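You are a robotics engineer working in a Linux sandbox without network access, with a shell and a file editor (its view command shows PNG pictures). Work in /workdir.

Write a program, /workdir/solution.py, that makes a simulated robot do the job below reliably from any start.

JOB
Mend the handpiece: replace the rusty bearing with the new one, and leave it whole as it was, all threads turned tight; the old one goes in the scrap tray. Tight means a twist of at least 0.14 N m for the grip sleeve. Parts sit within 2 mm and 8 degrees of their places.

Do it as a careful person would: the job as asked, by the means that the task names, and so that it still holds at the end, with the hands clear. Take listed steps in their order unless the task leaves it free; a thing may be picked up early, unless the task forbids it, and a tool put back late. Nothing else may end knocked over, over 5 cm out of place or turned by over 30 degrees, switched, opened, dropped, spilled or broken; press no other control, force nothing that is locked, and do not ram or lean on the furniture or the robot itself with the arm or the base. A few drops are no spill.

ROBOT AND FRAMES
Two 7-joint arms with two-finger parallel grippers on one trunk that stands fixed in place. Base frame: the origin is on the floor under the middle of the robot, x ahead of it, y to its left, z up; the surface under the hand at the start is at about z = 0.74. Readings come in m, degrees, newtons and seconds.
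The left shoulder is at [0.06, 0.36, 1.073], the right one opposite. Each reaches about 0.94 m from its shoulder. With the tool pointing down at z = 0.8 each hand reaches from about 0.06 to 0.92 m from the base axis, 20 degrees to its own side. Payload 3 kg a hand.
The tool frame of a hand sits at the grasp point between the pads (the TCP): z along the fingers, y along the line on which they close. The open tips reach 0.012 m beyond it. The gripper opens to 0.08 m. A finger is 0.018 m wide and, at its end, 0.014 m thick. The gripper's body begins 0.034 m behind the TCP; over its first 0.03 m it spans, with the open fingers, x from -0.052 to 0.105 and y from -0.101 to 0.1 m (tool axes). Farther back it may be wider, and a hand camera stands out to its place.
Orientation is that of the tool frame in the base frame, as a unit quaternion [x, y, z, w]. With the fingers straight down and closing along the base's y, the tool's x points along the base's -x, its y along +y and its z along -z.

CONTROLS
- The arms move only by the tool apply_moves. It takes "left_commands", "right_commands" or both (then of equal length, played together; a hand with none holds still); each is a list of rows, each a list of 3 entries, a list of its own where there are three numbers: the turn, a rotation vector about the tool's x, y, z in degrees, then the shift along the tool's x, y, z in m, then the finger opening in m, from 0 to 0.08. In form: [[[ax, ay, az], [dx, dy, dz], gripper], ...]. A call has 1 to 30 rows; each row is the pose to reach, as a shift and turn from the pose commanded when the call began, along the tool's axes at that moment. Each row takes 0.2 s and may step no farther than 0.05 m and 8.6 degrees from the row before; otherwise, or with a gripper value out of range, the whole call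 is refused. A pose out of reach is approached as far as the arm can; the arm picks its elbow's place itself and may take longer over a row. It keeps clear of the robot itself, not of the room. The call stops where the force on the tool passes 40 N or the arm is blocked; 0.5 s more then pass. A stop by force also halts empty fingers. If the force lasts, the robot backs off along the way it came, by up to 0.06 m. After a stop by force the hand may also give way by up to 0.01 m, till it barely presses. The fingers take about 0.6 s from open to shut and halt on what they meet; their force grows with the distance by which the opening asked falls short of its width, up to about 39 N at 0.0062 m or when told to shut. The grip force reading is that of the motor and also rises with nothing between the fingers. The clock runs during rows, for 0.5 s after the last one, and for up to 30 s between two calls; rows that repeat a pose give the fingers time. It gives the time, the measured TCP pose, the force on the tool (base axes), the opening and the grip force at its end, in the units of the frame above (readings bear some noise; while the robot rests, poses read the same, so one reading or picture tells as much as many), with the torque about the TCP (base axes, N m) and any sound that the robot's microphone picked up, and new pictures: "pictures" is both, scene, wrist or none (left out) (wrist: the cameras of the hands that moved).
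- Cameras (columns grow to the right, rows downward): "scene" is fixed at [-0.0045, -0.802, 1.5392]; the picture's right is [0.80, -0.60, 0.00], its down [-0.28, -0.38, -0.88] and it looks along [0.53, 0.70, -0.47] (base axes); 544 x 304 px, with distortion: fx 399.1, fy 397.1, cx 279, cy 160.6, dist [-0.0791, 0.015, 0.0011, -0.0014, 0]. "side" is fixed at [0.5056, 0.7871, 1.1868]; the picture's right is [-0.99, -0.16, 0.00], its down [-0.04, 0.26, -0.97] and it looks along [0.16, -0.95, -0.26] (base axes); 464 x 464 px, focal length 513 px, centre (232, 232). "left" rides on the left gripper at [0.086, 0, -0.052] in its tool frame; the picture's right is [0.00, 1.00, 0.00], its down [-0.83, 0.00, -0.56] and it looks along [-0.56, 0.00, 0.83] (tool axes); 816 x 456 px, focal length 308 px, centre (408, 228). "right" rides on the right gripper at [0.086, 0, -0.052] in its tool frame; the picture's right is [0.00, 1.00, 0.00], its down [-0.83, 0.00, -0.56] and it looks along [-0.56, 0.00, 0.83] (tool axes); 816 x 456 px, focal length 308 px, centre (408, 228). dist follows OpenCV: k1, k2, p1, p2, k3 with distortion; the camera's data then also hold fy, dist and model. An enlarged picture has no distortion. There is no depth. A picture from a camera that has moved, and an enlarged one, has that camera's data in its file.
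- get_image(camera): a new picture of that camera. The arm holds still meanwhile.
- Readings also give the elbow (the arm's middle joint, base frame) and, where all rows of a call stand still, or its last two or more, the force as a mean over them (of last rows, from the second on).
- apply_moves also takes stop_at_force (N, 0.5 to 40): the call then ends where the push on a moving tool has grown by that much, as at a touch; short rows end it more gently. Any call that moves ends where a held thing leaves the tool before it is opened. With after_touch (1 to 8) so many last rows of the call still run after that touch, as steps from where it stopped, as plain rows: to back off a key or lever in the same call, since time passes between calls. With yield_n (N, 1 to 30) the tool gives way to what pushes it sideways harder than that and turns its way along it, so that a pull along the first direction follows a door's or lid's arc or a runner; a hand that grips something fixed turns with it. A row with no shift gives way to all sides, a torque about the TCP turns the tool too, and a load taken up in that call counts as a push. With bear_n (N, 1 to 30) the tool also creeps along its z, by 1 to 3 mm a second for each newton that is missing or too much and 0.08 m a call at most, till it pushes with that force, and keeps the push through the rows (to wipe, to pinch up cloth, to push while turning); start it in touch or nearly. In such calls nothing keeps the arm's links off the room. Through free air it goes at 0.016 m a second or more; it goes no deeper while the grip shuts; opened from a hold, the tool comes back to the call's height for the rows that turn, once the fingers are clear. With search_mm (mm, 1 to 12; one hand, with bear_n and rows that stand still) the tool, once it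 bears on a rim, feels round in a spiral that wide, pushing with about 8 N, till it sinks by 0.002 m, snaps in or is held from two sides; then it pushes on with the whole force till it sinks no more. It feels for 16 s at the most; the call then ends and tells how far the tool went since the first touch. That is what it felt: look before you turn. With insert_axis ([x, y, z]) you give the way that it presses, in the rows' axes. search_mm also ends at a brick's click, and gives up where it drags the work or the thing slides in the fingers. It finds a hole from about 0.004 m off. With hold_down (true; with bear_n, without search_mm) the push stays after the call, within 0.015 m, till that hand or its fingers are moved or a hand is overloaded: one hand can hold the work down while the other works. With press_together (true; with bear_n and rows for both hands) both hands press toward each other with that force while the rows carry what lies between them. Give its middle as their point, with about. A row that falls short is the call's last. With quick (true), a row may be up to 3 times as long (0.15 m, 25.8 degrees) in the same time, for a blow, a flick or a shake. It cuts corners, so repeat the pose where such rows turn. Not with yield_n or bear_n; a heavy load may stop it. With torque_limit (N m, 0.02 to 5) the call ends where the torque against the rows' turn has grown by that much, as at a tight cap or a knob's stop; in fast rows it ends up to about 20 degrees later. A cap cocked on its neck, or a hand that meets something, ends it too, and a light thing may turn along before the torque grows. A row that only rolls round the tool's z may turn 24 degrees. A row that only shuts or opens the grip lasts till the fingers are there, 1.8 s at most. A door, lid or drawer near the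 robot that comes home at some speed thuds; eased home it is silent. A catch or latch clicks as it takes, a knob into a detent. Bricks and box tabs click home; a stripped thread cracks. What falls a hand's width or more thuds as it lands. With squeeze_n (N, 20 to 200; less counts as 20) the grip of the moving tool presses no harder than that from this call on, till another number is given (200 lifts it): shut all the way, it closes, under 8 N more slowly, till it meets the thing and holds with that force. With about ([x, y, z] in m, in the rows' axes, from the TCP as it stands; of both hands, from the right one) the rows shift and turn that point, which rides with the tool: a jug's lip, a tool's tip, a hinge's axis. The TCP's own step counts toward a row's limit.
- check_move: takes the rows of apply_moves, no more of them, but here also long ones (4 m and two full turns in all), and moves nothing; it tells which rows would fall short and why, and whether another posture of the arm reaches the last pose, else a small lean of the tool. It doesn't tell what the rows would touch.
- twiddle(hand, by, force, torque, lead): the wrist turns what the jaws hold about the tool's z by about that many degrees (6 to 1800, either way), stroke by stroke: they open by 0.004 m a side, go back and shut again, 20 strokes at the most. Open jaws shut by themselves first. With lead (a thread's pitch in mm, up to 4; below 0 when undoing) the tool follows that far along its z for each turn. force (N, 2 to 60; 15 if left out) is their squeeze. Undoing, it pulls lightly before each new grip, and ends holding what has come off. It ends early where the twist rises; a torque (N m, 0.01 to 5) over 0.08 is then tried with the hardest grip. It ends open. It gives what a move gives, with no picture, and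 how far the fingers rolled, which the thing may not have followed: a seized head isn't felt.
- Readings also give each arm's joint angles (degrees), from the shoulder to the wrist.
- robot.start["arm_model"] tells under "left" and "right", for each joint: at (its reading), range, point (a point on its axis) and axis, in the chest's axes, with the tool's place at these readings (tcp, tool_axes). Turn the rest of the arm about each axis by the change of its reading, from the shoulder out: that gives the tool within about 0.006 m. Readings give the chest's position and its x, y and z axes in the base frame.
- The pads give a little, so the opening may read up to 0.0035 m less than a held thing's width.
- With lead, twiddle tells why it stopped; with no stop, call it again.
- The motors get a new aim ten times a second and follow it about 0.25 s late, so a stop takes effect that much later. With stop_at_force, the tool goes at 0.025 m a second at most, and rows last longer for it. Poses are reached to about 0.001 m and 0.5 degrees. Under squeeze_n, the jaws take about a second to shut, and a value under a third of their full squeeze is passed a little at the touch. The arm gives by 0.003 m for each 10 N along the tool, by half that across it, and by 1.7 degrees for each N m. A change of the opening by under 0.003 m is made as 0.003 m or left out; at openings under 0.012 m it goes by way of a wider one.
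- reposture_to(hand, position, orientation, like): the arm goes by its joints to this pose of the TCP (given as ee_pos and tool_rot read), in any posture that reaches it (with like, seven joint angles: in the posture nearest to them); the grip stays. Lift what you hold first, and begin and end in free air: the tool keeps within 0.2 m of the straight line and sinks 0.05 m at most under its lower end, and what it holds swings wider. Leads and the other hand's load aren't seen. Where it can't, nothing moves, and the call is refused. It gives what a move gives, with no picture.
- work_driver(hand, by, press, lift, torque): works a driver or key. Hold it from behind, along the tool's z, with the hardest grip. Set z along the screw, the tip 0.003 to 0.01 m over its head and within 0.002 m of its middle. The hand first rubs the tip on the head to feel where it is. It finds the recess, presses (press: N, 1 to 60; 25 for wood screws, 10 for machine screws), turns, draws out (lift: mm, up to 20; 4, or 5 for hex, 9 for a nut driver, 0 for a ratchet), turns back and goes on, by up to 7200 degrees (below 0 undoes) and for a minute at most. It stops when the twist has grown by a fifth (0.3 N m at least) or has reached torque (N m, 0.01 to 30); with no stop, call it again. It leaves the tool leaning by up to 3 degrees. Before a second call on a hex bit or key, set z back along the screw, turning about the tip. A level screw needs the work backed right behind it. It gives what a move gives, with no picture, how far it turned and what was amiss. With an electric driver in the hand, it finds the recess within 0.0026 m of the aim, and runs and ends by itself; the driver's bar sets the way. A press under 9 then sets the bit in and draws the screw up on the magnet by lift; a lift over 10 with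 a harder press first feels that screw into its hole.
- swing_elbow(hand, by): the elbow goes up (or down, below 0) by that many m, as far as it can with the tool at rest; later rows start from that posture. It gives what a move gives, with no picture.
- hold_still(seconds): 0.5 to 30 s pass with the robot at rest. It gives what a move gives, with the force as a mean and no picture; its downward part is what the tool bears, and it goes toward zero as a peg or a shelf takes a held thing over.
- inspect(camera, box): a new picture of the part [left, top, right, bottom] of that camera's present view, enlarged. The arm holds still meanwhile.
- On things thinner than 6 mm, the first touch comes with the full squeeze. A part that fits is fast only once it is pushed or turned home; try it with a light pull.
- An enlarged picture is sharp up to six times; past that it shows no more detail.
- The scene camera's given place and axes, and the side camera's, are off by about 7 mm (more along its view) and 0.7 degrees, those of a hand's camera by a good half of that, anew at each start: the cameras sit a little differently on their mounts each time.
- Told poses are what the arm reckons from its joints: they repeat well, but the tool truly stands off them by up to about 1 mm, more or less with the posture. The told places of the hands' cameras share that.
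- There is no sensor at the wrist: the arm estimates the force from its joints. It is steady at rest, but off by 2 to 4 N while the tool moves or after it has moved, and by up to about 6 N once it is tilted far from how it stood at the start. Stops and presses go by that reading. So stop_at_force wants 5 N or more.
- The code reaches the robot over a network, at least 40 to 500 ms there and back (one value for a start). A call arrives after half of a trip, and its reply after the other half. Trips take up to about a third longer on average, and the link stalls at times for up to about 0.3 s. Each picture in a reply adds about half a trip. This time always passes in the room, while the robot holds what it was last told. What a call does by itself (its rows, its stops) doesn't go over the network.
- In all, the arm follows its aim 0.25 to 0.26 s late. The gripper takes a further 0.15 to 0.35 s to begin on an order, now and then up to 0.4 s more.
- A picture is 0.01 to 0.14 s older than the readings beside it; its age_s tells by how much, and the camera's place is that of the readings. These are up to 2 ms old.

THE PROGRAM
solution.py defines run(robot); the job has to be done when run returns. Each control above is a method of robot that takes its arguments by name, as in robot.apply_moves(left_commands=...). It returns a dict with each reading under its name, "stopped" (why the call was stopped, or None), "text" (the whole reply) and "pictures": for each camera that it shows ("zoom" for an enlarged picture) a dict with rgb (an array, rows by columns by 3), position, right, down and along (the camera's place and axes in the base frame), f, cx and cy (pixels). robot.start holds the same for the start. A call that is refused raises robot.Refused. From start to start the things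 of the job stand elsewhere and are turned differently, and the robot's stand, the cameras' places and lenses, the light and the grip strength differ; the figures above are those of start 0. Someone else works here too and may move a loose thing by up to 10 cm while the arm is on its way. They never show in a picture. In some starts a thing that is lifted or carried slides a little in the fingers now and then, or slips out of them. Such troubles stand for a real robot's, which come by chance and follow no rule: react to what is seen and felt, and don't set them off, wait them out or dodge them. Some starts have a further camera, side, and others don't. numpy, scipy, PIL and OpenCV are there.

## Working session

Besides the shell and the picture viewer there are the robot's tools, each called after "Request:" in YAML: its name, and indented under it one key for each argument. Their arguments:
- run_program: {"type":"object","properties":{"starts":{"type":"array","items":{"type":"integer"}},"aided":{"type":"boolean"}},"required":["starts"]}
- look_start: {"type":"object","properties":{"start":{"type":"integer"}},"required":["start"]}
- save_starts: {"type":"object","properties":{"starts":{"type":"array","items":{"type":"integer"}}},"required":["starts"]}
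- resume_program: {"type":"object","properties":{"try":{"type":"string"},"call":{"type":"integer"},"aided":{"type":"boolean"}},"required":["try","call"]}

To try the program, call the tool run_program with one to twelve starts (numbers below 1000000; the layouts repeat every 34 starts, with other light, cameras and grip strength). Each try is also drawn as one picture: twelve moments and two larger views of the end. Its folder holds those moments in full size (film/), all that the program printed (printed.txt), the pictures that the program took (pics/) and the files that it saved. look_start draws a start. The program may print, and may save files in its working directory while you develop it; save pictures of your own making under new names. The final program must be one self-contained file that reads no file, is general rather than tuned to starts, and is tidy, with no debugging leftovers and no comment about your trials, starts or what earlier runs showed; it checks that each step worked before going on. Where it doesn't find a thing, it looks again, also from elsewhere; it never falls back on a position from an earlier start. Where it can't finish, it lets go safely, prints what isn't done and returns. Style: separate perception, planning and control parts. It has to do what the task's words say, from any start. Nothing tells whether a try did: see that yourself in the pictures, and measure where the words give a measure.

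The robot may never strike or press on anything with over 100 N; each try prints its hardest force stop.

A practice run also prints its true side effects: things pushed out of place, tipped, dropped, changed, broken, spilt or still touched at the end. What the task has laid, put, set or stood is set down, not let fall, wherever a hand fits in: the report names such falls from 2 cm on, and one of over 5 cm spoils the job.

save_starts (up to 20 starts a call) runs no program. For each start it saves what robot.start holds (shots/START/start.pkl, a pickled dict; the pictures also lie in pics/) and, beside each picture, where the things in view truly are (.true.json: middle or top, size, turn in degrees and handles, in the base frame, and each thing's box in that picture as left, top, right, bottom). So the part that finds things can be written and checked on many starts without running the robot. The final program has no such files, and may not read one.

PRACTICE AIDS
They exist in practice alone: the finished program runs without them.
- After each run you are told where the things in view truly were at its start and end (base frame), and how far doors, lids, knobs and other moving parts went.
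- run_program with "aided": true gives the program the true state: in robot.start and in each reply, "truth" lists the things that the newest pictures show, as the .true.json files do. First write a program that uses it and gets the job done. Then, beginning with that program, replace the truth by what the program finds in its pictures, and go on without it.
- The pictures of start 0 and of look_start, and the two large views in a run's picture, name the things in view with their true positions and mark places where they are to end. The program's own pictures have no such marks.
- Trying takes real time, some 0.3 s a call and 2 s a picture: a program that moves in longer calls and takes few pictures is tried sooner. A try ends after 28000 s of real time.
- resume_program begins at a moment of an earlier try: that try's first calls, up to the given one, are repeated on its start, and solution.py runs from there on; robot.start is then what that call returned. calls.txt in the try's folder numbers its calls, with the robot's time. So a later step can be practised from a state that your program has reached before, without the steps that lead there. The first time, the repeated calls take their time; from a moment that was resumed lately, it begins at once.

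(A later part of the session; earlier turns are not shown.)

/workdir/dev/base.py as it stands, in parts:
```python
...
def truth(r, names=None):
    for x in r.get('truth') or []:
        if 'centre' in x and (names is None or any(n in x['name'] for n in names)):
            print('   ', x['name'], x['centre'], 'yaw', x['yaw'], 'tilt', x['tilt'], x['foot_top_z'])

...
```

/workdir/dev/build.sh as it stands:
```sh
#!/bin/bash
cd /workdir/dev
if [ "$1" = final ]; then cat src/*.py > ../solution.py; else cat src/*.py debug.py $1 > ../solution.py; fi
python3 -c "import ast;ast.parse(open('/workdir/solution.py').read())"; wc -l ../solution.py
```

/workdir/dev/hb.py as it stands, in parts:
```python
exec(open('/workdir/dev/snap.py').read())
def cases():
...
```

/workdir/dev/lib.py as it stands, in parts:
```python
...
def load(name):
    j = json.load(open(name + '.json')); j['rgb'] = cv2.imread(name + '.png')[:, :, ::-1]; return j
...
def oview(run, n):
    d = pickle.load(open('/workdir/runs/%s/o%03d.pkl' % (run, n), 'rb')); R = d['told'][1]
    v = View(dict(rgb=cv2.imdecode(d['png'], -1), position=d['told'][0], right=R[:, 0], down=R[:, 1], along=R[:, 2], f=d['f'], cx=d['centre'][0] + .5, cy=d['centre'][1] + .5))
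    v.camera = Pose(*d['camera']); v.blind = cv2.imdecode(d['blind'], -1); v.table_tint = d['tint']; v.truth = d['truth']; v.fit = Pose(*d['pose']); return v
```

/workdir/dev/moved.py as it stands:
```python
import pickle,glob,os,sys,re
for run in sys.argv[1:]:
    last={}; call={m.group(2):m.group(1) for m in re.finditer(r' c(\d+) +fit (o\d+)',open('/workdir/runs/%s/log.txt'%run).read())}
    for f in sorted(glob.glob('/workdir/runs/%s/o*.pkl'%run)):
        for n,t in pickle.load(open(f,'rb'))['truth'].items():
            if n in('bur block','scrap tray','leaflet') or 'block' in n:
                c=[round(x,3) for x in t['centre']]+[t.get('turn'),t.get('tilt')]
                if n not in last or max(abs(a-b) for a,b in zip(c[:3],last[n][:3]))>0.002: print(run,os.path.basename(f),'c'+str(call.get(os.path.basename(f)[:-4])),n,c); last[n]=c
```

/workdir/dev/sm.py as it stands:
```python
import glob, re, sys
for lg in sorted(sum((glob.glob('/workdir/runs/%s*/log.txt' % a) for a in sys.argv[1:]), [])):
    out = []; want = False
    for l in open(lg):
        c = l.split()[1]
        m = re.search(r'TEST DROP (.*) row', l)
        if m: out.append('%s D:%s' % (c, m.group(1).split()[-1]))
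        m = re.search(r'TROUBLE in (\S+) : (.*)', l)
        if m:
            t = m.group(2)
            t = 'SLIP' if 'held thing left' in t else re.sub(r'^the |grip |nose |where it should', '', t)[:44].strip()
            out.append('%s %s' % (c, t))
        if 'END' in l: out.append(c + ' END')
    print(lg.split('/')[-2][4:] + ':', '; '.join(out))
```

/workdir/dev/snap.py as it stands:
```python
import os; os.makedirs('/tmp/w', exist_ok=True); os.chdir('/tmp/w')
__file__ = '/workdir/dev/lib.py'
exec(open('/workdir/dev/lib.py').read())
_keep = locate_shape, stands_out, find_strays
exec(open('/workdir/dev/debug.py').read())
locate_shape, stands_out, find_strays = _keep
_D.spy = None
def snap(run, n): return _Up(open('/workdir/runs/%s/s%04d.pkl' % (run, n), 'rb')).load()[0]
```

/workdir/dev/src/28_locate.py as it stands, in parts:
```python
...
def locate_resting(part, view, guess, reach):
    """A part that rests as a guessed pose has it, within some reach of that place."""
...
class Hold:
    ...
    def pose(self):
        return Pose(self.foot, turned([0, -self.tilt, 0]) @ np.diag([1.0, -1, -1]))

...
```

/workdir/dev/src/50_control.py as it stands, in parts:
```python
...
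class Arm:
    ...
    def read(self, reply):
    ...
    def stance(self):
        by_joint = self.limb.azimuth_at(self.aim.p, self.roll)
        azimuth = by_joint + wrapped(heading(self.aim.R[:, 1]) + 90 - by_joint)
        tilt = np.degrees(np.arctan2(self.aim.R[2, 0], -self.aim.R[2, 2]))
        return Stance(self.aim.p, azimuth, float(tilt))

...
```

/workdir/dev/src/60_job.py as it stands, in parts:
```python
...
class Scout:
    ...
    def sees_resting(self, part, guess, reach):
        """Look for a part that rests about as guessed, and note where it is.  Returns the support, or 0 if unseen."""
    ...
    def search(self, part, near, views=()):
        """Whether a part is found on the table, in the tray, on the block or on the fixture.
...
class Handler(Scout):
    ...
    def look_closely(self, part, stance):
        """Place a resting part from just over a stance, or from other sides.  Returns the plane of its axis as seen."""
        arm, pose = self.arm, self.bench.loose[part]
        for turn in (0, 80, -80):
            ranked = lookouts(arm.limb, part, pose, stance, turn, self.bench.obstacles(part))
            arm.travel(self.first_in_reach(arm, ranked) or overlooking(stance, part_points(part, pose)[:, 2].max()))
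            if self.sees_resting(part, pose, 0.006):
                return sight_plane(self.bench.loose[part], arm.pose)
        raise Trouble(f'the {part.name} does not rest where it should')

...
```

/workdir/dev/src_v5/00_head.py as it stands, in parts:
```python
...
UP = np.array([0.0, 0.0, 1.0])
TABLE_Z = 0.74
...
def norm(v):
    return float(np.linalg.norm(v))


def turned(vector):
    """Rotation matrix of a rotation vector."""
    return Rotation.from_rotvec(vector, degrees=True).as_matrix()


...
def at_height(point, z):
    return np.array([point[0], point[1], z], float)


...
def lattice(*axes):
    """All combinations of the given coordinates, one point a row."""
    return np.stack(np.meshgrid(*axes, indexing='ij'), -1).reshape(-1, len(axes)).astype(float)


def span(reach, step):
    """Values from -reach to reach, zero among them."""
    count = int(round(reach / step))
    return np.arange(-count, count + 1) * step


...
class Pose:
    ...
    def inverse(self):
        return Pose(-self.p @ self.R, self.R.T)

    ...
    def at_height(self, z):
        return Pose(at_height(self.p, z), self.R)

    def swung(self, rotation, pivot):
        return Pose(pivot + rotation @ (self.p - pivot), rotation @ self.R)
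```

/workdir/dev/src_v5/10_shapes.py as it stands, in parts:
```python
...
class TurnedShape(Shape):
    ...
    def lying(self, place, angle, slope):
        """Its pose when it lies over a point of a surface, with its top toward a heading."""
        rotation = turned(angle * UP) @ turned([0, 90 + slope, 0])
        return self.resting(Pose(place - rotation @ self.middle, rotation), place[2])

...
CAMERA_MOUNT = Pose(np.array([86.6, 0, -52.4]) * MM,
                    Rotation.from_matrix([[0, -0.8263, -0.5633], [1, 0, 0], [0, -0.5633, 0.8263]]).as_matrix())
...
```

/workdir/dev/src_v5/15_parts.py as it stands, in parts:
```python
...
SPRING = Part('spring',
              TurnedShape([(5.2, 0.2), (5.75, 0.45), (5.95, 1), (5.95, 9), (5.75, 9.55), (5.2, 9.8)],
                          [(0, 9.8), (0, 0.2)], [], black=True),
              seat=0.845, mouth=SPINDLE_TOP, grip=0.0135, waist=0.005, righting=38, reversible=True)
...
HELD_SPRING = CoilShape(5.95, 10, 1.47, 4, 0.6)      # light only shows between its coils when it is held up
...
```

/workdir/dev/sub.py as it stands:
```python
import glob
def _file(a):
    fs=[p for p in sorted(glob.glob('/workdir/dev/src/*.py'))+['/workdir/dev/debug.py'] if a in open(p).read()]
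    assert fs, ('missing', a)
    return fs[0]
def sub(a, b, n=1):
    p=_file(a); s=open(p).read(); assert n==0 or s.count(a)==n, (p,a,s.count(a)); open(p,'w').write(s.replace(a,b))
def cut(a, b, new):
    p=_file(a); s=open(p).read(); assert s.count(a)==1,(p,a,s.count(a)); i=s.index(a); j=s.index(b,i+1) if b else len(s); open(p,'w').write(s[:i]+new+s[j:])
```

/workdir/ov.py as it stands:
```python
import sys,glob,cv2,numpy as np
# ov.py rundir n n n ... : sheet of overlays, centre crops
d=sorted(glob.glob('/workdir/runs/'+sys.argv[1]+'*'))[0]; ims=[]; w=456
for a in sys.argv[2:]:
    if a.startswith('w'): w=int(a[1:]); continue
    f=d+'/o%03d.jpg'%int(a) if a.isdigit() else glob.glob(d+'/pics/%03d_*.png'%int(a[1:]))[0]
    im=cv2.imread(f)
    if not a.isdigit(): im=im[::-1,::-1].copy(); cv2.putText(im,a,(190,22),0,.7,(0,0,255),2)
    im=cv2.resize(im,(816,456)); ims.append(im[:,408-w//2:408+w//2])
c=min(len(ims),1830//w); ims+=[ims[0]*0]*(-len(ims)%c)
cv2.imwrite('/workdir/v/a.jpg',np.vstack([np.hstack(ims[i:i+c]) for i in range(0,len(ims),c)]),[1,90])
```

```bash
cd /workdir && grep -B2 -A2 "fit o040 spring" runs/059_start116/log.txt | cut -c1-150; sed -n 68,80p dev/lib.py; python3 - <<'E'
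import glob,re,numpy as np
n=0;bad=[]
for f in sorted(glob.glob('runs/0[3-5]*/log.txt')):
    if '117' in f or '125' in f: continue
    t=None; L=open(f).read().split('\n')
    for i,l in enumerate(L):
        m=re.search(r'fit o(\d+) spring .* tilt (\S+)',l)
        if m: t=float(m.group(2))
        m=re.search(r'choose_grasp spring .* hold (\S+)',l)
        if m and t is not None:
            n+=1; up=abs(float(m.group(1)))<1; tup=t<20 or t>160
            if up!=tup: bad.append((f[5:17],l.split()[1],m.group(1),t))
print(n,bad)
E
```

```text
 334.2 c177     feel_down  False to 0.7515 p [0.5745 0.2599 0.7533] lag 2.1 w 0.0105
 338.2 c182      fit o039 spring sup 0.49 seen 1.00 at [0.5735 0.2604 0.74  ] lean 0.0 err [-0.5  0.4 -0.1] tilt 0
 338.2 c183      fit o040 spring sup 0.60 seen 1.00 at [0.5704 0.2561 0.746 ] lean 90.9 err [-1.5  0.5  0.9] tilt 0
 338.2 c183      fit o041 spring sup 0.46 seen 1.00 at [0.5729 0.2606 0.74  ] lean 0.0 err [-1.1  0.6 -0.1] tilt 0
 338.2 c183      stands_out 0.91
    for b in FINGER_BLOCKS:
        for c in on_both_fingers(b, j['width']): v.cover(v.tool.place(c))
    return v
def oview(run, n):
    d = pickle.load(open('/workdir/runs/%s/o%03d.pkl' % (run, n), 'rb')); R = d['told'][1]
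    v = View(dict(rgb=cv2.imdecode(d['png'], -1), position=d['told'][0], right=R[:, 0], down=R[:, 1], along=R[:, 2], f=d['f'], cx=d['centre'][0] + .5, cy=d['centre'][1] + .5))
    v.camera = Pose(*d['camera']); v.blind = cv2.imdecode(d['blind'], -1); v.table_tint = d['tint']; v.truth = d['truth']; v.fit = Pose(*d['pose']); return v
105 [('038_start69/', 'c420', '75', 0.0), ('038_start78/', 'c482', '-23', 0.0), ('038_start78/', 'c491', '-13', 0.0), ('044_start91/', 'c1014', '0', 90.0), ('054_start104', 'c649', '0', 141.0), ('054_start104', 'c723', '-0', 150.0), ('059_start116', 'c346', '74', 0.0), ('059_start116', 'c355', '64', 0.0), ('059_start116', 'c479', '-0', 146.0)]
```

```bash
cd /workdir && python3 - <<'E'
s=open('dev/lib.py').read()
s=s.replace("cy=d['centre'][1] + .5))\n","cy=d['centre'][1] + .5), (Pose(*d['told']) @ CAMERA_MOUNT.inverse()).p, CAMERA_MOUNT)\n")
open('dev/lib.py','w').write(s)
E
cat > /tmp/t4.py <<'E'
exec(open('/workdir/dev/snap.py').read())
import re,glob,sys
items=[]
for f in sorted(glob.glob('/workdir/runs/0[3-5]*/log.txt')):
    if '117' in f or '125' in f: continue
    last=None
    for l in open(f):
        m=re.search(r'c(\d+) +fit o(\d+) spring sup (\S+) seen \S+ at \[\s*(\S+)\s+(\S+)\s+(\S+?)\s*\] lean (\S+) err \[(.*)\] tilt (\S+)',l)
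        if not m or float(m.group(6))>0.752: continue
        e=np.array(m.group(8).split(),float); t=float(m.group(9)); s=float(m.group(3))
        if np.linalg.norm(e)>5 or m.group(1)==last or s>0.72: continue
        last=m.group(1); items.append((f.split('/')[3],int(m.group(2)),t))
print(len(items))
for run,n,t in items[::2]:
    if 5<t<80 or 100<t<175: continue
    try: v=oview(run,n)
    except Exception as e: continue
    tr=[x for k,x in v.truth.items() if k.startswith('prel')][0]; c=np.array(tr['centre'])
    if abs(c[2]-0.7455)>0.0012: continue
    place=at_height(c,TABLE_Z); shape=SPRING.shape
    up=locate_resting(SPRING,v,Pose(place),0.006)
    guesses=[shape.lying(place,a,0) for a in range(0,360,20)]; off=lattice(span(.006,.0005),span(.006,.0005),[0])
    ly=locate_shape(shape,v,guesses,off,.0005,[.003,.003,.0003],[3,3,6],keep=10)
    o2=lattice(span(.0015,.0005),span(.0015,.0005),[0])
    cu=locate_shape(HELD_SPRING,v,[up.pose],o2,.0005,[.002,.002,.0002])
    cl=locate_shape(HELD_SPRING,v,[ly.pose.swung(turned(UP*a),ly.pose.place(shape.middle)) for a in (-10,0,10)],o2,.0005,[.002,.002,.0003],[3,3,6])
    print(run,n,'UP ' if t<20 or t>160 else 'lie','solid %.2f %.2f  coil %.2f %.2f'%(up.support,ly.support,cu.support,cl.support), '' if (up.support>ly.support)==(t<20 or t>160) else 'S!', '' if (cu.support>cl.support)==(t<20 or t>160) else 'C!',flush=True)
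E
timeout 560 python3 /tmp/t4.py > /tmp/t4.txt; head -1 /tmp/t4.txt; wc -l /tmp/t4.txt; grep "UP\|!" /tmp/t4.txt; grep -c lie /tmp/t4.txt; grep lie /tmp/t4.txt | grep -v '!' | head -8
```

```text
186
91 /tmp/t4.txt
035_start62 32 UP  solid 0.64 0.75  coil 0.37 0.34 S! 
036_start0 65 UP  solid 0.77 0.44  coil 0.52 0.35  
037_start42 30 UP  solid 0.64 0.61  coil 0.57 0.34  
037_start42 61 UP  solid 0.27 0.34  coil 0.10 0.14 S! C!
037_start42 64 UP  solid 0.81 0.50  coil 0.60 0.40  
037_start42 67 UP  solid 0.26 0.29  coil 0.13 0.13 S! 
037_start42 70 UP  solid 0.75 0.45  coil 0.63 0.39  
037_start42 73 UP  solid 0.24 0.29  coil 0.09 0.17 S! C!
037_start42 76 UP  solid 0.66 0.52  coil 0.54 0.44  
037_start42 85 UP  solid 0.70 0.67  coil 0.53 0.44  
037_start66 32 UP  solid 0.63 0.53  coil 0.52 0.33  
038_start68 94 UP  solid 0.91 0.48  coil 0.63 0.32  
038_start69 43 UP  solid 0.63 0.59  coil 0.46 0.36  
038_start69 82 UP  solid 0.65 0.71  coil 0.46 0.41 S! 
038_start69 133 UP  solid 0.74 0.60  coil 0.37 0.31  
038_start69 147 UP  solid 0.62 0.59  coil 0.24 0.22  
038_start72 94 UP  solid 0.90 0.37  coil 0.54 0.30  
038_start74 92 UP  solid 0.83 0.43  coil 0.58 0.34  
038_start76 40 UP  solid 0.68 0.39  coil 0.58 0.33  
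044_start80 39 UP  solid 0.65 0.55  coil 0.51 0.44  
044_start81 90 lie solid 0.45 0.56  coil 0.23 0.22  C!
044_start81 103 UP  solid 0.66 0.64  coil 0.48 0.36  
044_start81 106 UP  solid 0.73 0.70  coil 0.44 0.37  
044_start86 33 UP  solid 0.93 0.46  coil 0.55 0.36  
044_start89 59 UP  solid 0.94 0.41  coil 0.58 0.24  
044_start91 248 lie solid 0.45 0.50  coil 0.34 0.29  C!
044_start91 289 lie solid 0.63 0.53  coil 0.51 0.39 S! C!
046_start91 2 lie solid 0.34 0.47  coil 0.37 0.33  C!
046_start91 15 UP  solid 0.64 0.57  coil 0.52 0.41  
054_start103 43 UP  solid 0.66 0.57  coil 0.44 0.33  
054_start103 71 UP  solid 0.66 0.60  coil 0.41 0.32  
054_start106 167 lie solid 0.40 0.48  coil 0.33 0.31  C!
054_start106 217 lie solid 0.40 0.59  coil 0.35 0.30  C!
054_start109 64 UP  solid 0.65 0.54  coil 0.50 0.36  
059_start116 39 UP  solid 0.49 0.50  coil 0.45 0.29 S! 
059_start116 68 UP  solid 0.57 0.51  coil 0.49 0.35  
059_start116 98 lie solid 0.47 0.46  coil 0.50 0.48 S! C!
60
038_start69 96 lie solid 0.40 0.66  coil 0.28 0.51  
038_start69 107 lie solid 0.58 0.65  coil 0.36 0.48  
038_start69 110 lie solid 0.61 0.68  coil 0.39 0.53  
038_start69 125 lie solid 0.57 0.72  coil 0.30 0.45  
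038_start69 140 lie solid 0.62 0.63  coil 0.24 0.36  
044_start81 93 lie solid 0.31 0.73  coil 0.28 0.58  
044_start81 96 lie solid 0.46 0.48  coil 0.36 0.52  
044_start91 236 lie solid 0.45 0.69  coil 0.41 0.57  
```

```bash
cd /workdir && python3 - <<'E'
exec(open('dev/sub.py').read())
sub('''        """Place a resting part from just over a stance, or from other sides.  Returns the plane of its axis as seen."""
''','''        """Place a resting part from just over a stance.  Returns the plane of its axis as seen.

        If it is not seen, or seems to have toppled or stood up, it is looked at from other sides.
        """
''')
sub('''            if self.sees_resting(part, pose, 0.006):
                return sight_plane''','''            if self.sees_resting(part, pose, 0.006) and (turn or self.bench.loose[part].is_upright == pose.is_upright):
                return sight_plane''')
E
dev/build.sh; python3 dev/undef.py
```

```text
2603 ../solution.py
undefined []
unused []
unknown attrs []
long lines []
```

Request:
run_program:
  starts: [117,125,123,12,127,128,129,130]
  aided: true

```text
start 117: the program ran to its end; ended at 1369 s after 643 calls; force stops 1, the hardest at 40 N; side effects: none; picture: runs/062_start117/film.png
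truly, at the start (base frame, m): bearing middle [0.701, 0.123, 0.743], turned -135.0 degrees; grip sleeve middle [0.79, 0.22, 0.842], turned -90.0 degrees; nose cone middle [0.79, 0.22, 0.877], turned -90.0 degrees; grinding bur middle [0.79, 0.22, 0.892], turned -90.0 degrees; scrap tray top [0.86, 0.109, 0.744], turned 161.0 degrees
truly, at the end (base frame, m): bearing middle [0.79, 0.22, 0.829], turned -132.0 degrees; grip sleeve middle [0.79, 0.22, 0.842], turned -79.0 degrees; nose cone middle [0.79, 0.22, 0.877], turned -88.0 degrees; grinding bur middle [0.79, 0.22, 0.892], turned -64.0 degrees; rusty bearing middle [0.858, 0.119, 0.747], turned 139.0 degrees; scrap tray top [0.86, 0.109, 0.744], turned 161.0 degrees

start 125: the program ran to its end; ended at 4459 s after 2389 calls; force stops 0; side effects: hp block was pushed out of place; picture: runs/062_start125/film.png
truly, at the start (base frame, m): bearing middle [0.752, -0.093, 0.743], turned 11.0 degrees; grip sleeve middle [0.69, 0.07, 0.842], turned -90.0 degrees; nose cone middle [0.69, 0.07, 0.877], turned -90.0 degrees; grinding bur middle [0.69, 0.07, 0.892], turned -90.0 degrees; scrap tray top [0.7, -0.18, 0.744], turned -90.0 degrees; scrap tray middle [0.7, -0.18, 0.751], turned -90.0 degrees
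truly, at the end (base frame, m): bearing middle [0.69, 0.07, 0.829], turned -157.0 degrees; grip sleeve middle [0.69, 0.07, 0.842], turned -93.0 degrees; nose cone middle [0.69, 0.07, 0.877], turned -68.0 degrees; grinding bur middle [0.69, 0.07, 0.892], turned 136.0 degrees; rusty bearing middle [0.684, -0.179, 0.747], turned 107.0 degrees; scrap tray top [0.7, -0.18, 0.744], turned -90.0 degrees
truly, parts that move: top case trolley drawer slides from 0 (shut) to 355 (open) mm: 0 at the start, 0 to 0 on the way, 0 at the end

start 123: the program ran to its end; ended at 1801 s after 890 calls; force stops 0; side effects: none; picture: runs/062_start123/film.png
truly, at the start (base frame, m): bearing middle [0.666, 0.227, 0.743], turned 50.0 degrees; grip sleeve middle [0.79, 0.17, 0.842], turned -90.0 degrees; nose cone middle [0.79, 0.17, 0.877], turned -90.0 degrees; grinding bur middle [0.79, 0.17, 0.892], turned -90.0 degrees; scrap tray top [0.764, -0.057, 0.744], turned -152.0 degrees; scrap tray middle [0.764, -0.057, 0.751], turned -152.0 degrees; leaflet middle [0.97, 0.041, 0.873], turned -89.0 degrees
truly, at the end (base frame, m): bearing middle [0.79, 0.17, 0.829], turned 87.0 degrees; grip sleeve middle [0.79, 0.17, 0.842], turned -84.0 degrees; nose cone middle [0.79, 0.17, 0.877], turned -90.0 degrees; grinding bur middle [0.79, 0.17, 0.892], turned -38.0 degrees; rusty bearing middle [0.775, -0.058, 0.747], turned 77.0 degrees; scrap tray top [0.764, -0.057, 0.744], turned -152.0 degrees
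truly, parts that move: top case trolley drawer slides from 0 (shut) to 355 (open) mm: 0 at the start, 0 to 0 on the way, 0 at the end

start 12: the program ran to its end; ended at 1066 s after 554 calls; force stops 0; side effects: none; picture: runs/062_start12/film.png
truly, at the start (base frame, m): bearing middle [0.658, 0.113, 0.743], turned -169.0 degrees; grip sleeve middle [0.74, 0.02, 0.842], turned -90.0 degrees; nose cone middle [0.74, 0.02, 0.877], turned -90.0 degrees; grinding bur middle [0.74, 0.02, 0.892], turned -90.0 degrees; scrap tray top [0.63, -0.021, 0.744], turned 154.0 degrees; scrap tray middle [0.63, -0.021, 0.751], turned 154.0 degrees
truly, at the end (base frame, m): bearing middle [0.74, 0.02, 0.829], turned -144.0 degrees; grip sleeve middle [0.74, 0.02, 0.842], turned -96.0 degrees; nose cone middle [0.74, 0.02, 0.877], turned -91.0 degrees; grinding bur middle [0.74, 0.02, 0.892], turned -79.0 degrees; rusty bearing middle [0.631, -0.021, 0.747], turned -35.0 degrees; scrap tray top [0.63, -0.021, 0.744], turned 154.0 degrees

start 127: the program ran to its end; ended at 1329 s after 635 calls; force stops 0; side effects: none; picture: runs/062_start127/film.png
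truly, at the start (base frame, m): bearing middle [0.671, -0.08, 0.743], turned 6.0 degrees; grip sleeve middle [0.74, 0.07, 0.842], turned -90.0 degrees; nose cone middle [0.74, 0.07, 0.877], turned -90.0 degrees; grinding bur middle [0.74, 0.07, 0.892], turned -90.0 degrees; scrap tray top [0.671, -0.161, 0.744], turned 160.0 degrees; bur block middle [0.82, 0.27, 0.75], turned -90.0 degrees; scrap tray middle [0.671, -0.161, 0.751], turned 160.0 degrees
truly, at the end (base frame, m): bearing middle [0.74, 0.07, 0.829], turned 179.0 degrees; grip sleeve middle [0.74, 0.07, 0.842], turned -91.0 degrees; nose cone middle [0.74, 0.07, 0.877], turned -93.0 degrees; grinding bur middle [0.74, 0.07, 0.892], turned -98.0 degrees; rusty bearing middle [0.674, -0.172, 0.747], turned -144.0 degrees; scrap tray top [0.671, -0.161, 0.744], turned 160.0 degrees

start 128: the program ran to its end; ended at 1263 s after 563 calls; force stops 0; side effects: none; picture: runs/062_start128/film.png
truly, at the start (base frame, m): bearing middle [0.83, 0.075, 0.743], turned -42.0 degrees; grip sleeve middle [0.79, 0.17, 0.842], turned -90.0 degrees; nose cone middle [0.79, 0.17, 0.877], turned -90.0 degrees; grinding bur middle [0.79, 0.17, 0.892], turned -90.0 degrees; scrap tray top [0.79, -0.021, 0.744], turned -177.0 degrees
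truly, at the end (base frame, m): bearing middle [0.79, 0.17, 0.829], turned 43.0 degrees; grip sleeve middle [0.79, 0.17, 0.842], turned -83.0 degrees; nose cone middle [0.79, 0.17, 0.877], turned -89.0 degrees; grinding bur middle [0.79, 0.17, 0.892], turned -93.0 degrees; rusty bearing middle [0.789, -0.016, 0.747], turned -151.0 degrees; scrap tray top [0.79, -0.021, 0.744], turned -177.0 degrees

start 129: the program ran to its end; ended at 1097 s after 565 calls; force stops 0; side effects: none; picture: runs/062_start129/film.png
truly, at the start (base frame, m): bearing middle [0.635, 0.261, 0.743], turned -4.0 degrees; grip sleeve middle [0.74, 0.22, 0.842], turned -90.0 degrees; nose cone middle [0.74, 0.22, 0.877], turned -90.0 degrees; grinding bur middle [0.74, 0.22, 0.892], turned -90.0 degrees; scrap tray top [0.624, 0.101, 0.744], turned -116.0 degrees
truly, at the end (base frame, m): bearing middle [0.74, 0.22, 0.829], turned -10.0 degrees; grip sleeve middle [0.74, 0.22, 0.842], turned -80.0 degrees; nose cone middle [0.74, 0.22, 0.877], turned -88.0 degrees; grinding bur middle [0.74, 0.22, 0.892], turned -86.0 degrees; rusty bearing middle [0.626, 0.101, 0.747], turned -146.0 degrees; scrap tray top [0.624, 0.101, 0.744], turned -116.0 degrees

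start 130: the program ran to its end; ended at 1207 s after 596 calls; force stops 0; side effects: none; picture: runs/062_start130/film.png
truly, at the start (base frame, m): bearing middle [0.582, -0.002, 0.743], turned 92.0 degrees; grip sleeve middle [0.66, -0.07, 0.842], turned 90.0 degrees; nose cone middle [0.66, -0.07, 0.877], turned 90.0 degrees; grinding bur middle [0.66, -0.07, 0.892], turned 90.0 degrees; scrap tray top [0.777, 0.137, 0.744], turned 28.0 degrees; bur block middle [0.58, -0.27, 0.75], turned 90.0 degrees; leaflet middle [0.381, 0.015, 0.873], turned 89.0 degrees
truly, at the end (base frame, m): bearing middle [0.66, -0.07, 0.829], turned 104.0 degrees; grip sleeve middle [0.66, -0.07, 0.842], turned -87.0 degrees; nose cone middle [0.66, -0.07, 0.877], turned 90.0 degrees; grinding bur middle [0.66, -0.07, 0.892], turned 99.0 degrees; rusty bearing middle [0.778, 0.137, 0.747], turned 102.0 degrees; scrap tray top [0.777, 0.137, 0.744], turned 28.0 degrees
```

```bash
cd /workdir; python3 dev/sm.py 062 | cut -c1-900; python3 dev/moved.py 062_start125; grep -h "find_axis \|nose cone sup" runs/062*/log.txt | grep -B3 find_axis | cut -c14-150 | sed 's/seen.*lean 0.0//' | grep -v "^--" | awk '{printf "%s%s", $0, (NR%4?" |":"\n")}' | sed 's/fit o... nose cone//g; s/tilt 0//g; s/  */ /g'
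```

```text
start117: c410 sleeve cannot be made out in the fingers; c413 sleeve cannot be made out in the fingers; c533 left hand was stopped: stopped in row 4 (lef; c643 END
start12: c554 END
start123: c521 SLIP; c564 bur cannot be got at; c890 END
start125: c139 SLIP; c503 SLIP; c543 SLIP; c644 SLIP; c945 bur cannot be got at; c1256 bur cannot be got at; c1550 bur cannot be got at; c1846 bur cannot be got at; c2322 bur has gone down beside its place; c2389 END
start127: c276 new bearing does not rest; c635 END
start128: c563 END
start129: c565 END
start130: c596 END
062_start125 o003.pkl c19 leaflet [0.919, -0.024, 0.873, None, 0]
062_start125 o003.pkl c19 bur block [0.77, 0.27, 0.75, None, 0]
062_start125 o003.pkl c19 scrap tray [0.7, -0.18, 0.751, None, 0]
062_start125 o109.pkl c641 bur block [0.769, 0.268, 0.75, None, 0]
062_start125 o314.pkl c2196 bur block [0.821, 0.174, 0.75, None, 0]
 sup 0.94 err [ 0.4 0.3 -0.5] | sup 0.93 err [ 0.6 0.4 -0.5] | sup 0.91 err [ 0.2 0.2 -0.5] | find_axis [0.7903 0.2202 0. ] left mount [ 0.0901 -0.01 -0.0528] 0.94
 | sup 0.93 err [ 0. -0. -0.5] | sup 0.95 err [-0.1 0.2 -0.5] | sup 0.94 err [-0.4 0.1 -0.5] 
 find_axis [0.7397 0.0201 0. ] left mount [ 0.093 -0.0021 -0.0599] 0.90 | | sup 0.85 err [-0.3 -1.4 -0.5] | sup 0.92 err [ 0.2 -2. -0.5] 
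 sup 0.85 err [ 0.5 -1.5 -0.5] | find_axis [0.7904 0.1686 0. ] left mount [ 0.0863 0.0055 -0.0521] 0.91 | | sup 0.96 err [ 0.3 0.4 -0.5] 
 sup 0.97 err [-0. 0.4 -0.5] | sup 0.93 err [-0.1 0.3 -0.5] | find_axis [0.6899 0.0703 0. ] left mount [ 0.0815 -0.0004 -0.0536] 0.91 |
 sup 0.95 err [ 0.4 -0.6 -0.5] | sup 0.95 err [ 0. -0.1 -0.5] | sup 0.92 err [-1. -0.6 -0.5] | find_axis [0.7394 0.0693 0. ] left mount [ 0.0863 0.0015 -0.0469] 0.90
 | sup 0.96 err [-0. 0.9 -0.5] | sup 0.95 err [-0.1 1.3 -0.5] | sup 0.92 err [-0.5 1.2 -0.5] 
 find_axis [0.7897 0.1712 0. ] left mount [ 0.0888 0.0028 -0.0516] 0.91 | | sup 0.90 err [-1. -0.3 -0.5] | sup 0.89 err [ 0. -0.8 -0.5] 
 sup 0.90 err [ 0.5 0.2 -0.5] | find_axis [0.7403 0.2202 0. ] left mount [ 0.0929 -0.0029 -0.0596] 0.85 | | sup 0.96 err [-0.3 -0.6 -0.5] 
 sup 0.95 err [-0.3 -0.8 -0.5] | sup 0.96 err [-0.5 -0.4 -0.5] | find_axis [ 0.6595 -0.0705 0. ] right mount [ 0.0866 -0.0023 -0.0517] 0.89 |
```

```bash
cd /workdir && grep -v "fit o\|strays\|stands_out\|identify\|check:" runs/062_start125/log.txt | awk '{c=substr($2,2)+0} c>=470 && c<=960' | cut -c8-165 | grep -v "look_around\|raise_elbow"
```

```text
c478     feel_down  True to 0.8627 p [0.69   0.0703 0.8627] lag 0.1 w 0.0237
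c478    enter grip sleeve True
c478  > drive grip sleeve
c481     feel_down  False to 0.8497 p [0.6897 0.0704 0.858 ] lag 4.4 w 0.0233
c482     ! ['fingers rolled: 1079.0', 'stopped: the twist at the wrist rose to the torque asked for']
c487    is_home grip sleeve True off -0.1
c487 > fit nose cone
c487  > pick_up nose cone
c488     choose_grasp nose cone az 145 tilt 0 p [0.5556 0.0695 0.754 ] skew 0 shift 0 off 0 hold -0 left room 46.8
c500     grip  left p [0.5561 0.0694 0.7538] lag -0.1 w 0.0215 q3 9 q7 4 tilt 0
c502     check_hold  foot [ 0.   0.1 14. ] tilt -0.0 w 0.0215
c503    ! ['heard: thud', 'stopped in row 10 (left hand): the held thing left the tool; the commanded pose is now the measured one']
c503  TROUBLE in fit : the left hand was stopped: stopped in row 10 (left hand): the held thing left the tool; the commanded pose is now the measured one
c503 > recover nose cone
c503  > release 
c506  > find nose cone
c506   > search nose cone
c529 > fit nose cone
c529  > pick_up nose cone
c530     choose_grasp nose cone az 117 tilt -26 p [0.3643 0.1563 0.757 ] skew 0 shift 0 off 0 hold 85 left room 208.7
c538     grip  left p [0.3635 0.1564 0.7567] lag -0.2 w 0.0218 q3 -4 q7 -161 tilt -26
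c540     check_hold  foot [-6.2  0.   5.8] tilt 84.9 w 0.0218
c540  > set_down 
c542     spot_on_table  az 75 tilt 47 p [0.5549 0.07   0.7556]
c543     ! ['heard: thud', 'stopped in row 14 (left hand): the held thing left the tool; the commanded pose is now the measured one']
c543   TROUBLE in set_down : the left hand was stopped: stopped in row 14 (left hand): the held thing left the tool; the commanded pose is now the measured on
c543 > recover nose cone
c543  > release 
c546  > find nose cone
c546   > search nose cone
c555 > fit nose cone
c555  > pick_up nose cone
c556     choose_grasp nose cone az 97 tilt -26 p [0.4394 0.0357 0.757 ] skew 0 shift 0 off 0 hold 86 left room 113.5
c564     grip  left p [0.4405 0.0367 0.7572] lag 0.1 w 0.0218 q3 44 q7 -130 tilt -26
c567     check_hold  foot [-7.9  0.   7.6] tilt 85.4 w 0.0218
c567  > set_down 
c569     spot_on_table  az 75 tilt 48 p [0.5549 0.0697 0.758 ]
c572     check_hold  foot [-7.9  0.   7.5] tilt 85.6 w 0.0218
c579     feel_down  False to 0.7564 p [0.5547 0.0692 0.7574] lag 3.1 w 0.0218
c585  > pick_up nose cone
c586     choose_grasp nose cone az 54 tilt 0 p [0.5547 0.0597 0.754 ] skew 0 shift 0 off 0 hold 0 left room 23.5
c594     grip  left p [0.5549 0.0598 0.7538] lag -0.1 w 0.0218 q3 18 q7 -78 tilt 0
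c596     check_hold  foot [-0.   0.  13.3] tilt 0.1 w 0.0218
c598    check_hold  foot [-0.   0.  13.3] tilt 0.2 w 0.0218
c598  > enter nose cone
c609     feel_down  True to 0.8823 p [0.6899 0.0702 0.8813] lag 0.1 w 0.0218
c609    enter nose cone True
c609  > drive nose cone
c618      ! ['heard: snap']
c618     feel_down  True to 0.8713 p [0.6899 0.0699 0.8767] lag 13.5 w 0.0218
c622    is_home nose cone True off -0.4
c622 > fit bur
c622  > pick_up bur
c623     choose_grasp bur az 168 tilt 0 p [0.7714 0.2682 0.7874] skew 0 shift 0 off 0 hold -3 left room 15.4
c628     stance_aside bur az 108 tilt 0 p [0.7714 0.2682 0.8174]
c636      lean by planes [ 3.1387 -3.1428 57.1276] cross 0.83 6
c639     grip  left p [0.7708 0.268  0.7879] lag 0.4 w 0.0048 q3 3 q7 -3 tilt 0
c642     check_hold  foot [ 2.8 -0.  42.4] tilt -3.7 w 0.0048
c644    ! ['heard: thud', 'stopped in row 6 (left hand): the held thing left the tool; the commanded pose is now the measured one']
c644  TROUBLE in fit : the left hand was stopped: stopped in row 6 (left hand): the held thing left the tool; the commanded pose is now the measured one
c644 > recover bur
c644  > release 
c647  > find bur
c651   > search bur
c925 > fit bur
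c925  > pick_up bur
c925     choose_grasp bur None
c925   > nudge bur
c942      feel_down  True to 0.7545 p [0.8061 0.2455 0.7537] lag 0.3 w 0.0000
c945   TROUBLE in pick_up : the bur cannot be got at
c945 > recover bur
c945  > release 
c946  > find bur
c950   > search bur
```

```bash
cd /workdir && awk '{c=substr($2,2)+0} c>=647 && c<=700' runs/062_start125/log.txt | cut -c8-175 | head -40; echo ...; awk '{c=substr($2,2)+0} c>=651 && c<=2200' runs/062_start125/log.txt | grep "identify bur 0\.[1-9]\|nudge\|feel_down\|TROUBLE\|choose\|grip " | cut -c8-150
```

```text
c647  > find bur
c651      fit o111 bur sup 0.26 seen 1.00 at [0.7627 0.2722 0.745 ] lean 4.5 err [-30.6 -16.5  27.3] tilt 87
c651   > search bur
c654       strays o112 ['[0.797 0.273] 12x4']
c657        fit o113 bur sup 0.59 seen 1.00 at [0.7833 0.3126 0.7415] lean 87.4 err [-0.1 -0.2  0.7] tilt 87
c657        stands_out 0.77
c660        fit o114 bur sup 0.52 seen 1.00 at [0.7845 0.3142 0.7415] lean 87.1 err [1.2 1.4 0.7] tilt 87
c661        fit o115 bur sup 0.64 seen 1.00 at [0.7871 0.3141 0.7414] lean 86.9 err [1.7 0.7 0.7] tilt 87
c661        stands_out 0.47
c661      identify bur 0.5905277368747998 at [0.7968 0.2732 0.74  ]
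c661       strays o116 ['[0.785 0.314] 10x10']
c664        fit o117 bur sup 0.64 seen 1.00 at [0.7861 0.3139 0.7414] lean 87.0 err [-0.4  0.2  0.7] tilt 87
c664        stands_out 0.71
c667        fit o118 bur sup 0.56 seen 1.00 at [0.7869 0.3151 0.7414] lean 87.0 err [0.4 1.4 0.7] tilt 87
c668        fit o119 bur sup 0.62 seen 1.00 at [0.7858 0.3146 0.7415] lean 87.3 err [1.5 1.5 0.7] tilt 87
c668      identify bur 0.5563014956991046 at [0.785  0.3145 0.74  ]
c671        fit o120 bur sup 0.57 seen 1.00 at [0.7826 0.3124 0.7414] lean 87.1 err [-1.9 -0.8  0.7] tilt 87
c671        stands_out 0.73
c674        fit o121 bur sup 0.60 seen 1.00 at [0.7868 0.3132 0.7414] lean 87.1 err [2.3 0.  0.7] tilt 87
c675        fit o122 bur sup 0.67 seen 1.00 at [0.7874 0.3143 0.7414] lean 87.0 err [1.9 0.8 0.7] tilt 87
c675      identify bur 0.5705772838777426 at [0.765  0.2545 0.74  ]
c675    > look_around 
c687       strays o123 ['[0.796 0.273] 15x8', '[0.794 0.289] 50x12']
c690        fit o124 bur sup 0.59 seen 1.00 at [0.7829 0.313  0.7413] lean 86.7 err [-0.4  0.2  0.7] tilt 87
c690        stands_out 0.75
c693        fit o125 bur sup 0.54 seen 1.00 at [0.785  0.3141 0.7412] lean 86.6 err [1.7 1.3 0.7] tilt 87
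c694        fit o126 bur sup 0.62 seen 1.00 at [0.7868 0.3144 0.7414] lean 87.0 err [1.4 0.9 0.7] tilt 87
c694        stands_out 0.45
c694      identify bur 0.5924782502183317 at [0.7965 0.2732 0.74  ]
c697        fit o127 bur sup 0.62 seen 1.00 at [0.7838 0.3145 0.7412] lean 86.6 err [-0.9  1.3  0.7] tilt 87
c697        stands_out 0.89
c700        fit o128 bur sup 0.63 seen 1.00 at [0.7867 0.3144 0.7413] lean 86.7 err [1.9 1.1 0.7] tilt 87
...
c661      identify bur 0.5905277368747998 at [0.7968 0.2732 0.74  ]
c668      identify bur 0.5563014956991046 at [0.785  0.3145 0.74  ]
c675      identify bur 0.5705772838777426 at [0.765  0.2545 0.74  ]
c694      identify bur 0.5924782502183317 at [0.7965 0.2732 0.74  ]
c701      identify bur 0.6248402249100637 at [0.7937 0.2894 0.74  ]
c708      identify bur 0.6111200390340003 at [0.785  0.3145 0.74  ]
c736      identify bur 0.5966735035556946 at [0.78   0.2929 0.76  ]
c848      identify bur 0.6115674215821915 at [0.7956 0.2832 0.74  ]
c861      identify bur 0.5757935734031788 at [0.7839 0.3143 0.74  ]
c925     choose_grasp bur None
c925   > nudge bur
c942      feel_down  True to 0.7545 p [0.8061 0.2455 0.7537] lag 0.3 w 0.0000
c945   TROUBLE in pick_up : the bur cannot be got at
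c960      identify bur 0.5373615288728215 at [0.7949 0.2817 0.74  ]
c967      identify bur 0.6097390463063065 at [0.7847 0.3144 0.74  ]
c989      identify bur 0.5763850228853552 at [0.7867 0.3092 0.74  ]
c996      identify bur 0.6012218460092805 at [0.7958 0.284  0.74  ]
c1003      identify bur 0.6166763661788083 at [0.7867 0.3144 0.74  ]
c1016      identify bur 0.5706727086274621 at [0.7813 0.2947 0.76  ]
c1026      identify bur 0.5794623613543485 at [0.7825 0.2707 0.76  ]
c1150      identify bur 0.6047066135248835 at [0.7972 0.2763 0.74  ]
c1163      identify bur 0.634518444233848 at [0.7839 0.3163 0.74  ]
c1234     choose_grasp bur None
c1234   > nudge bur
c1253      feel_down  True to 0.7550 p [0.8046 0.245  0.7548] lag 0.8 w 0.0000
c1256   TROUBLE in pick_up : the bur cannot be got at
c1271      identify bur 0.5965706066623232 at [0.7961 0.2739 0.74  ]
c1295      identify bur 0.5967484361909488 at [0.7898 0.2959 0.74  ]
c1302      identify bur 0.592293769709052 at [0.7943 0.2752 0.74  ]
c1445      identify bur 0.5666742245626466 at [0.7954 0.2825 0.74  ]
c1528     choose_grasp bur None
c1528   > nudge bur
c1547      feel_down  True to 0.7542 p [0.806  0.2489 0.7535] lag 0.3 w 0.0000
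c1550   TROUBLE in pick_up : the bur cannot be got at
c1751      identify bur 0.5997939258442609 at [0.7599 0.3143 0.74  ]
c1818      identify bur 0.6136957459361857 at [0.7577 0.311  0.74  ]
c1827     choose_grasp bur None
c1827   > nudge bur
c1843      feel_down  True to 0.7563 p [0.8083 0.2736 0.7565] lag -0.7 w 0.0000
c1846   TROUBLE in pick_up : the bur cannot be got at
c1861      identify bur 0.6772074638469099 at [0.7642 0.3056 0.74  ]
c1868      identify bur 0.6374909200318922 at [0.7829 0.3143 0.74  ]
c1875      identify bur 0.6503029108107586 at [0.7875 0.3165 0.74  ]
c1882      identify bur 0.6660406492623111 at [0.7555 0.3145 0.74  ]
c1903      identify bur 0.6290131302267359 at [0.7654 0.3082 0.74  ]
c1910      identify bur 0.6593294750136581 at [0.7772 0.3107 0.74  ]
c1926      identify bur 0.6635749926655359 at [0.7775 0.3145 0.74  ]
c1939      identify bur 0.6172593899381539 at [0.7526 0.2916 0.76  ]
c2068      identify bur 0.6541566724626334 at [0.7734 0.3117 0.74  ]
c2081      identify bur 0.6555744543854161 at [0.7819 0.3143 0.74  ]
c2151      identify bur 0.6577484473529768 at [0.8034 0.281  0.74  ]
c2158      identify bur 0.678192940121414 at [0.7851 0.3139 0.74  ]
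c2168     choose_grasp bur az 216 tilt 8 p [0.7889 0.3212 0.7534] skew 9 shift -6 off 0 hold -79 left room 8.1
c2180     grip  left p [0.7892 0.3192 0.7538] lag 0.2 w 0.0044 q3 -2 q7 34 tilt 8
c2191     feel_down  False to 0.7519 p [0.5497 0.0489 0.7536] lag 2.1 w 0.0044
c2198     choose_grasp bur az 75 tilt 48 p [0.5507 0.0538 0.7549] skew 0 shift 0 off 0 hold -39 left room 31.4
```

```bash
cd /workdir && grep "fit o" runs/062_start125/log.txt | awk '{c=substr($2,2)+0} (c>=950 && c<=957)||(c>=1261&&c<=1268)||(c>=1555&&c<=1560)||(c>=1851&&c<=1858)' | cut -c8-120; python3 - <<'E'
import glob,pickle
last=None
for f in sorted(glob.glob('/workdir/runs/062_start125/pics/*.json')):
    import json
    j=json.load(open(f)); t=[x for x in j.get('truth') or [] if x['name'].startswith(('bur block','grinding'))]
    s=[(x['name'][:5],x.get('centre'),x.get('turn')) for x in t if 'centre' in x]
    b=[x for x in s if x[0]=='bur b']
    if b and b!=last: print(f[-16:],s); last=b
E
```

```text
c950      fit o155 bur sup 0.32 seen 1.00 at [0.7693 0.2718 0.745 ] lean 3.3 err [-24.1 -17.9  27.4] tilt 87
c956        fit o157 bur sup 0.68 seen 1.00 at [0.7868 0.314  0.7414] lean 87.1 err [1.4 0.5 0.7] tilt 87
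c1261      fit o197 bur sup 0.26 seen 1.00 at [0.7672 0.2632 0.745 ] lean 4.1 err [-26.2 -27.9  27.3] tilt 87
c1267        fit o199 bur sup 0.60 seen 1.00 at [0.7847 0.3118 0.7411] lean 86.4 err [-0.3 -1.5  0.7] tilt 87
c1555      fit o229 bur sup 0.29 seen 1.00 at [0.7739 0.2753 0.745 ] lean 3.9 err [ -3.8 -26.7  27.3] tilt 87
c1851      fit o260 bur sup 0.28 seen 1.00 at [0.7664 0.2687 0.745 ] lean 3.3 err [ -5.  -39.3  27.4] tilt 87
c1857        fit o262 bur sup 0.78 seen 1.00 at [0.7471 0.2986 0.7412] lean 86.6 err [-1.1  1.5  0.7] tilt 87
```

```bash
cd /workdir && python3 ov.py 062_start125 111 113 155 197 229 260 262 300 && awk '{c=substr($2,2)+0} c>=2158 && c<=2389' runs/062_start125/log.txt | grep -v "stands_out\|check:" | cut -c8-150 | head -70
```

```text
c2158        fit o310 bur sup 0.73 seen 1.00 at [0.7477 0.2993 0.7412] lean 86.7 err [-0.5  2.2  0.7] tilt 87
c2158      identify bur 0.678192940121414 at [0.7851 0.3139 0.74  ]
c2158       strays o311 ['[0.31  0.054] 10x10', '[0.31 0.09] 10x10', '[0.31  0.026] 10x10', '[0.816 0.072] 10x10', '[0.812 0.008] 10x10', '[ 0.
c2161      identify bur 0.0 at [0.3099 0.0543 0.74  ]
c2164      identify bur 0.0 at [0.3099 0.0903 0.74  ]
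c2167      identify bur 0.0 at [0.3099 0.0263 0.74  ]
c2167 > fit bur
c2167  > pick_up bur
c2168     choose_grasp bur az 216 tilt 8 p [0.7889 0.3212 0.7534] skew 9 shift -6 off 0 hold -79 left room 8.1
c2176      fit o312 bur sup 0.67 seen 1.00 at [0.748  0.2974 0.741 ] lean 86.7 err [-0.2  0.2  0.4] tilt 87
c2177      fit o313 bur sup 0.65 seen 1.00 at [0.7474 0.2981 0.7413] lean 86.8 err [-0.4  0.2  0.6] tilt 87
c2180     grip  left p [0.7892 0.3192 0.7538] lag 0.2 w 0.0044 q3 -2 q7 34 tilt 8
c2181     check_hold  foot [44.5  0.  18.8] tilt -78.7 w 0.0044
c2181  > set_down 
c2183     spot_on_table  az 75 tilt 8 p [0.5491 0.0484 0.7534]
c2185     check_hold  foot [44.5  0.  18.8] tilt -78.7 w 0.0044
c2191     feel_down  False to 0.7519 p [0.5497 0.0489 0.7536] lag 2.1 w 0.0044
c2196      fit o314 bur sup 0.68 seen 1.00 at [0.5618 0.0941 0.7412] lean 87.2 err [0.3 0.6 0.4] tilt 87
c2197      fit o315 bur sup 0.68 seen 1.00 at [0.5628 0.0942 0.7416] lean 87.5 err [1.1 0.7 0.7] tilt 87
c2197  > pick_up bur
c2198     choose_grasp bur az 75 tilt 48 p [0.5507 0.0538 0.7549] skew 0 shift 0 off 0 hold -39 left room 31.4
c2205      fit o316 bur sup 0.59 seen 1.00 at [0.56   0.0935 0.7411] lean 86.8 err [-1.6  0.   0.4] tilt 87
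c2206      fit o317 bur sup 0.63 seen 1.00 at [0.5614 0.094  0.7414] lean 86.9 err [0.1 0.5 0.7] tilt 87
c2208     grip  left p [0.5487 0.0528 0.7549] lag -0.0 w 0.0044 q3 12 q7 -28 tilt 48
c2210       fit o318 bur sup 0.72 seen 0.74 at [0.5602 0.0951 0.7658] lean 87.1 err [0.6 0.6 0. ] tilt 90
c2211       fit o319 bur sup 0.67 seen 0.74 at [0.56   0.0955 0.7658] lean 87.1 err [0.5 1.  0. ] tilt 90
c2211     check_hold  foot [18.8  0.1 41.6] tilt -39.0 w 0.0044
c2215      fit o320 bur sup 0.92 seen 0.74 at [0.6901 0.071  0.9215] lean 0.5 err [ 0.2 -0.2 -0.1] tilt 4
c2216      fit o321 bur sup 0.92 seen 0.74 at [0.6901 0.071  0.9215] lean 0.5 err [ 1.2 -0.2 -0.2] tilt 4
c2216    check_hold  foot [19.2  0.4 42. ] tilt -39.0 w 0.0044
c2216  > enter bur
c2224     feel_down  False to 0.9217 p [0.6799 0.0756 0.9342] lag 3.5 w 0.0044
c2226       fit o322 bur sup 0.87 seen 0.74 at [0.6898 0.0704 0.8976] lean 0.7 err [0.8 0.2 0. ] tilt 4
c2227       fit o323 bur sup 0.91 seen 0.74 at [0.6898 0.0704 0.8977] lean 0.6 err [0.8 0.2 0.1] tilt 4
c2227     check_hold  foot [19.2  0.6 42.1] tilt -39.0 w 0.0044
c2233     feel_down  False to 0.9218 p [0.6799 0.0753 0.9343] lag 3.5 w 0.0044
c2235       fit o324 bur sup 0.87 seen 0.74 at [0.6903 0.0703 0.8979] lean 0.7 err [ 1.2 -0.   0.3] tilt 5
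c2236       fit o325 bur sup 0.87 seen 0.74 at [0.6903 0.0703 0.8974] lean 0.6 err [ 1.2  0.  -0.2] tilt 5
c2236     check_hold  foot [19.   0.7 41.9] tilt -39.0 w 0.0044
c2246     feel_down  False to 0.9215 p [0.679  0.0754 0.9342] lag 3.8 w 0.0044
c2248       fit o326 bur sup 0.88 seen 0.74 at [0.6893 0.0705 0.8975] lean 0.7 err [ 1.2  0.2 -0.1] tilt 5
c2249       fit o327 bur sup 0.87 seen 0.74 at [0.6893 0.0705 0.8976] lean 0.6 err [ 1.2  0.2 -0. ] tilt 5
c2249     check_hold  foot [19.1  0.8 41.9] tilt -39.1 w 0.0044
c2256     feel_down  False to 0.9215 p [0.6806 0.0749 0.9343] lag 3.7 w 0.0044
c2258       fit o328 bur sup 0.87 seen 0.74 at [0.6909 0.0695 0.8979] lean 0.7 err [ 1.8 -0.8 -0.7] tilt 6
c2259       fit o329 bur sup 0.85 seen 0.73 at [0.6908 0.0695 0.8973] lean 0.6 err [ 1.8 -0.8 -0.3] tilt 6
c2259     check_hold  foot [19.1  0.8 41.9] tilt -39.1 w 0.0044
c2270     feel_down  False to 0.9216 p [0.679  0.0744 0.9342] lag 3.7 w 0.0044
c2272       fit o330 bur sup 0.87 seen 0.74 at [0.6897 0.069  0.8977] lean 0.9 err [ 1.5 -0.3  0.1] tilt 6
c2273       fit o331 bur sup 0.85 seen 0.74 at [0.6897 0.069  0.8973] lean 0.7 err [ 1.5 -0.3 -0.3] tilt 6
c2273     check_hold  foot [19.1  0.8 41.9] tilt -39.1 w 0.0044
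c2283     feel_down  False to 0.9216 p [0.6804 0.0763 0.9344] lag 3.8 w 0.0044
c2285       fit o332 bur sup 0.86 seen 0.74 at [0.6902 0.0714 0.8973] lean 0.7 err [ 1.2  0.1 -0.3] tilt 7
c2286       fit o333 bur sup 0.86 seen 0.74 at [0.6902 0.0714 0.8969] lean 0.5 err [ 1.2  0.1 -0.7] tilt 7
c2286     check_hold  foot [19.2  0.7 42. ] tilt -39.1 w 0.0044
c2300     feel_down  True to 0.9217 p [0.6772 0.0766 0.9206] lag -0.0 w 0.0044
c2300    enter bur True
c2300  > drive bur
c2306     feel_down  True to 0.9077 p [0.6777 0.0767 0.908 ] lag -0.6 w 0.0044
c2306   > set_down 
c2308      spot_on_table  az 85 tilt 47 p [0.5524 0.0507 0.7558]
c2310      check_hold  foot [19.2  0.7 42. ] tilt -39.1 w 0.0044
c2316      feel_down  False to 0.7543 p [0.5531 0.0504 0.7556] lag 1.9 w 0.0044
c2321       fit o334 bur sup 0.71 seen 1.00 at [0.5586 0.0942 0.7412] lean 87.2 err [ 1.1 -1.1  0.4] tilt 87
c2322       fit o335 bur sup 0.77 seen 1.00 at [0.5573 0.0955 0.7415] lean 87.3 err [-0.   0.3  0.7] tilt 87
c2322   TROUBLE in drive : the bur has gone down beside its place
c2322 > recover bur
c2322  > release 
c2323  > find bur
c2327      fit o336 bur sup 0.26 seen 1.00 at [0.8164 0.172  0.745 ] lean 3.2 err [261.5  99.7  27.4] tilt 87
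```

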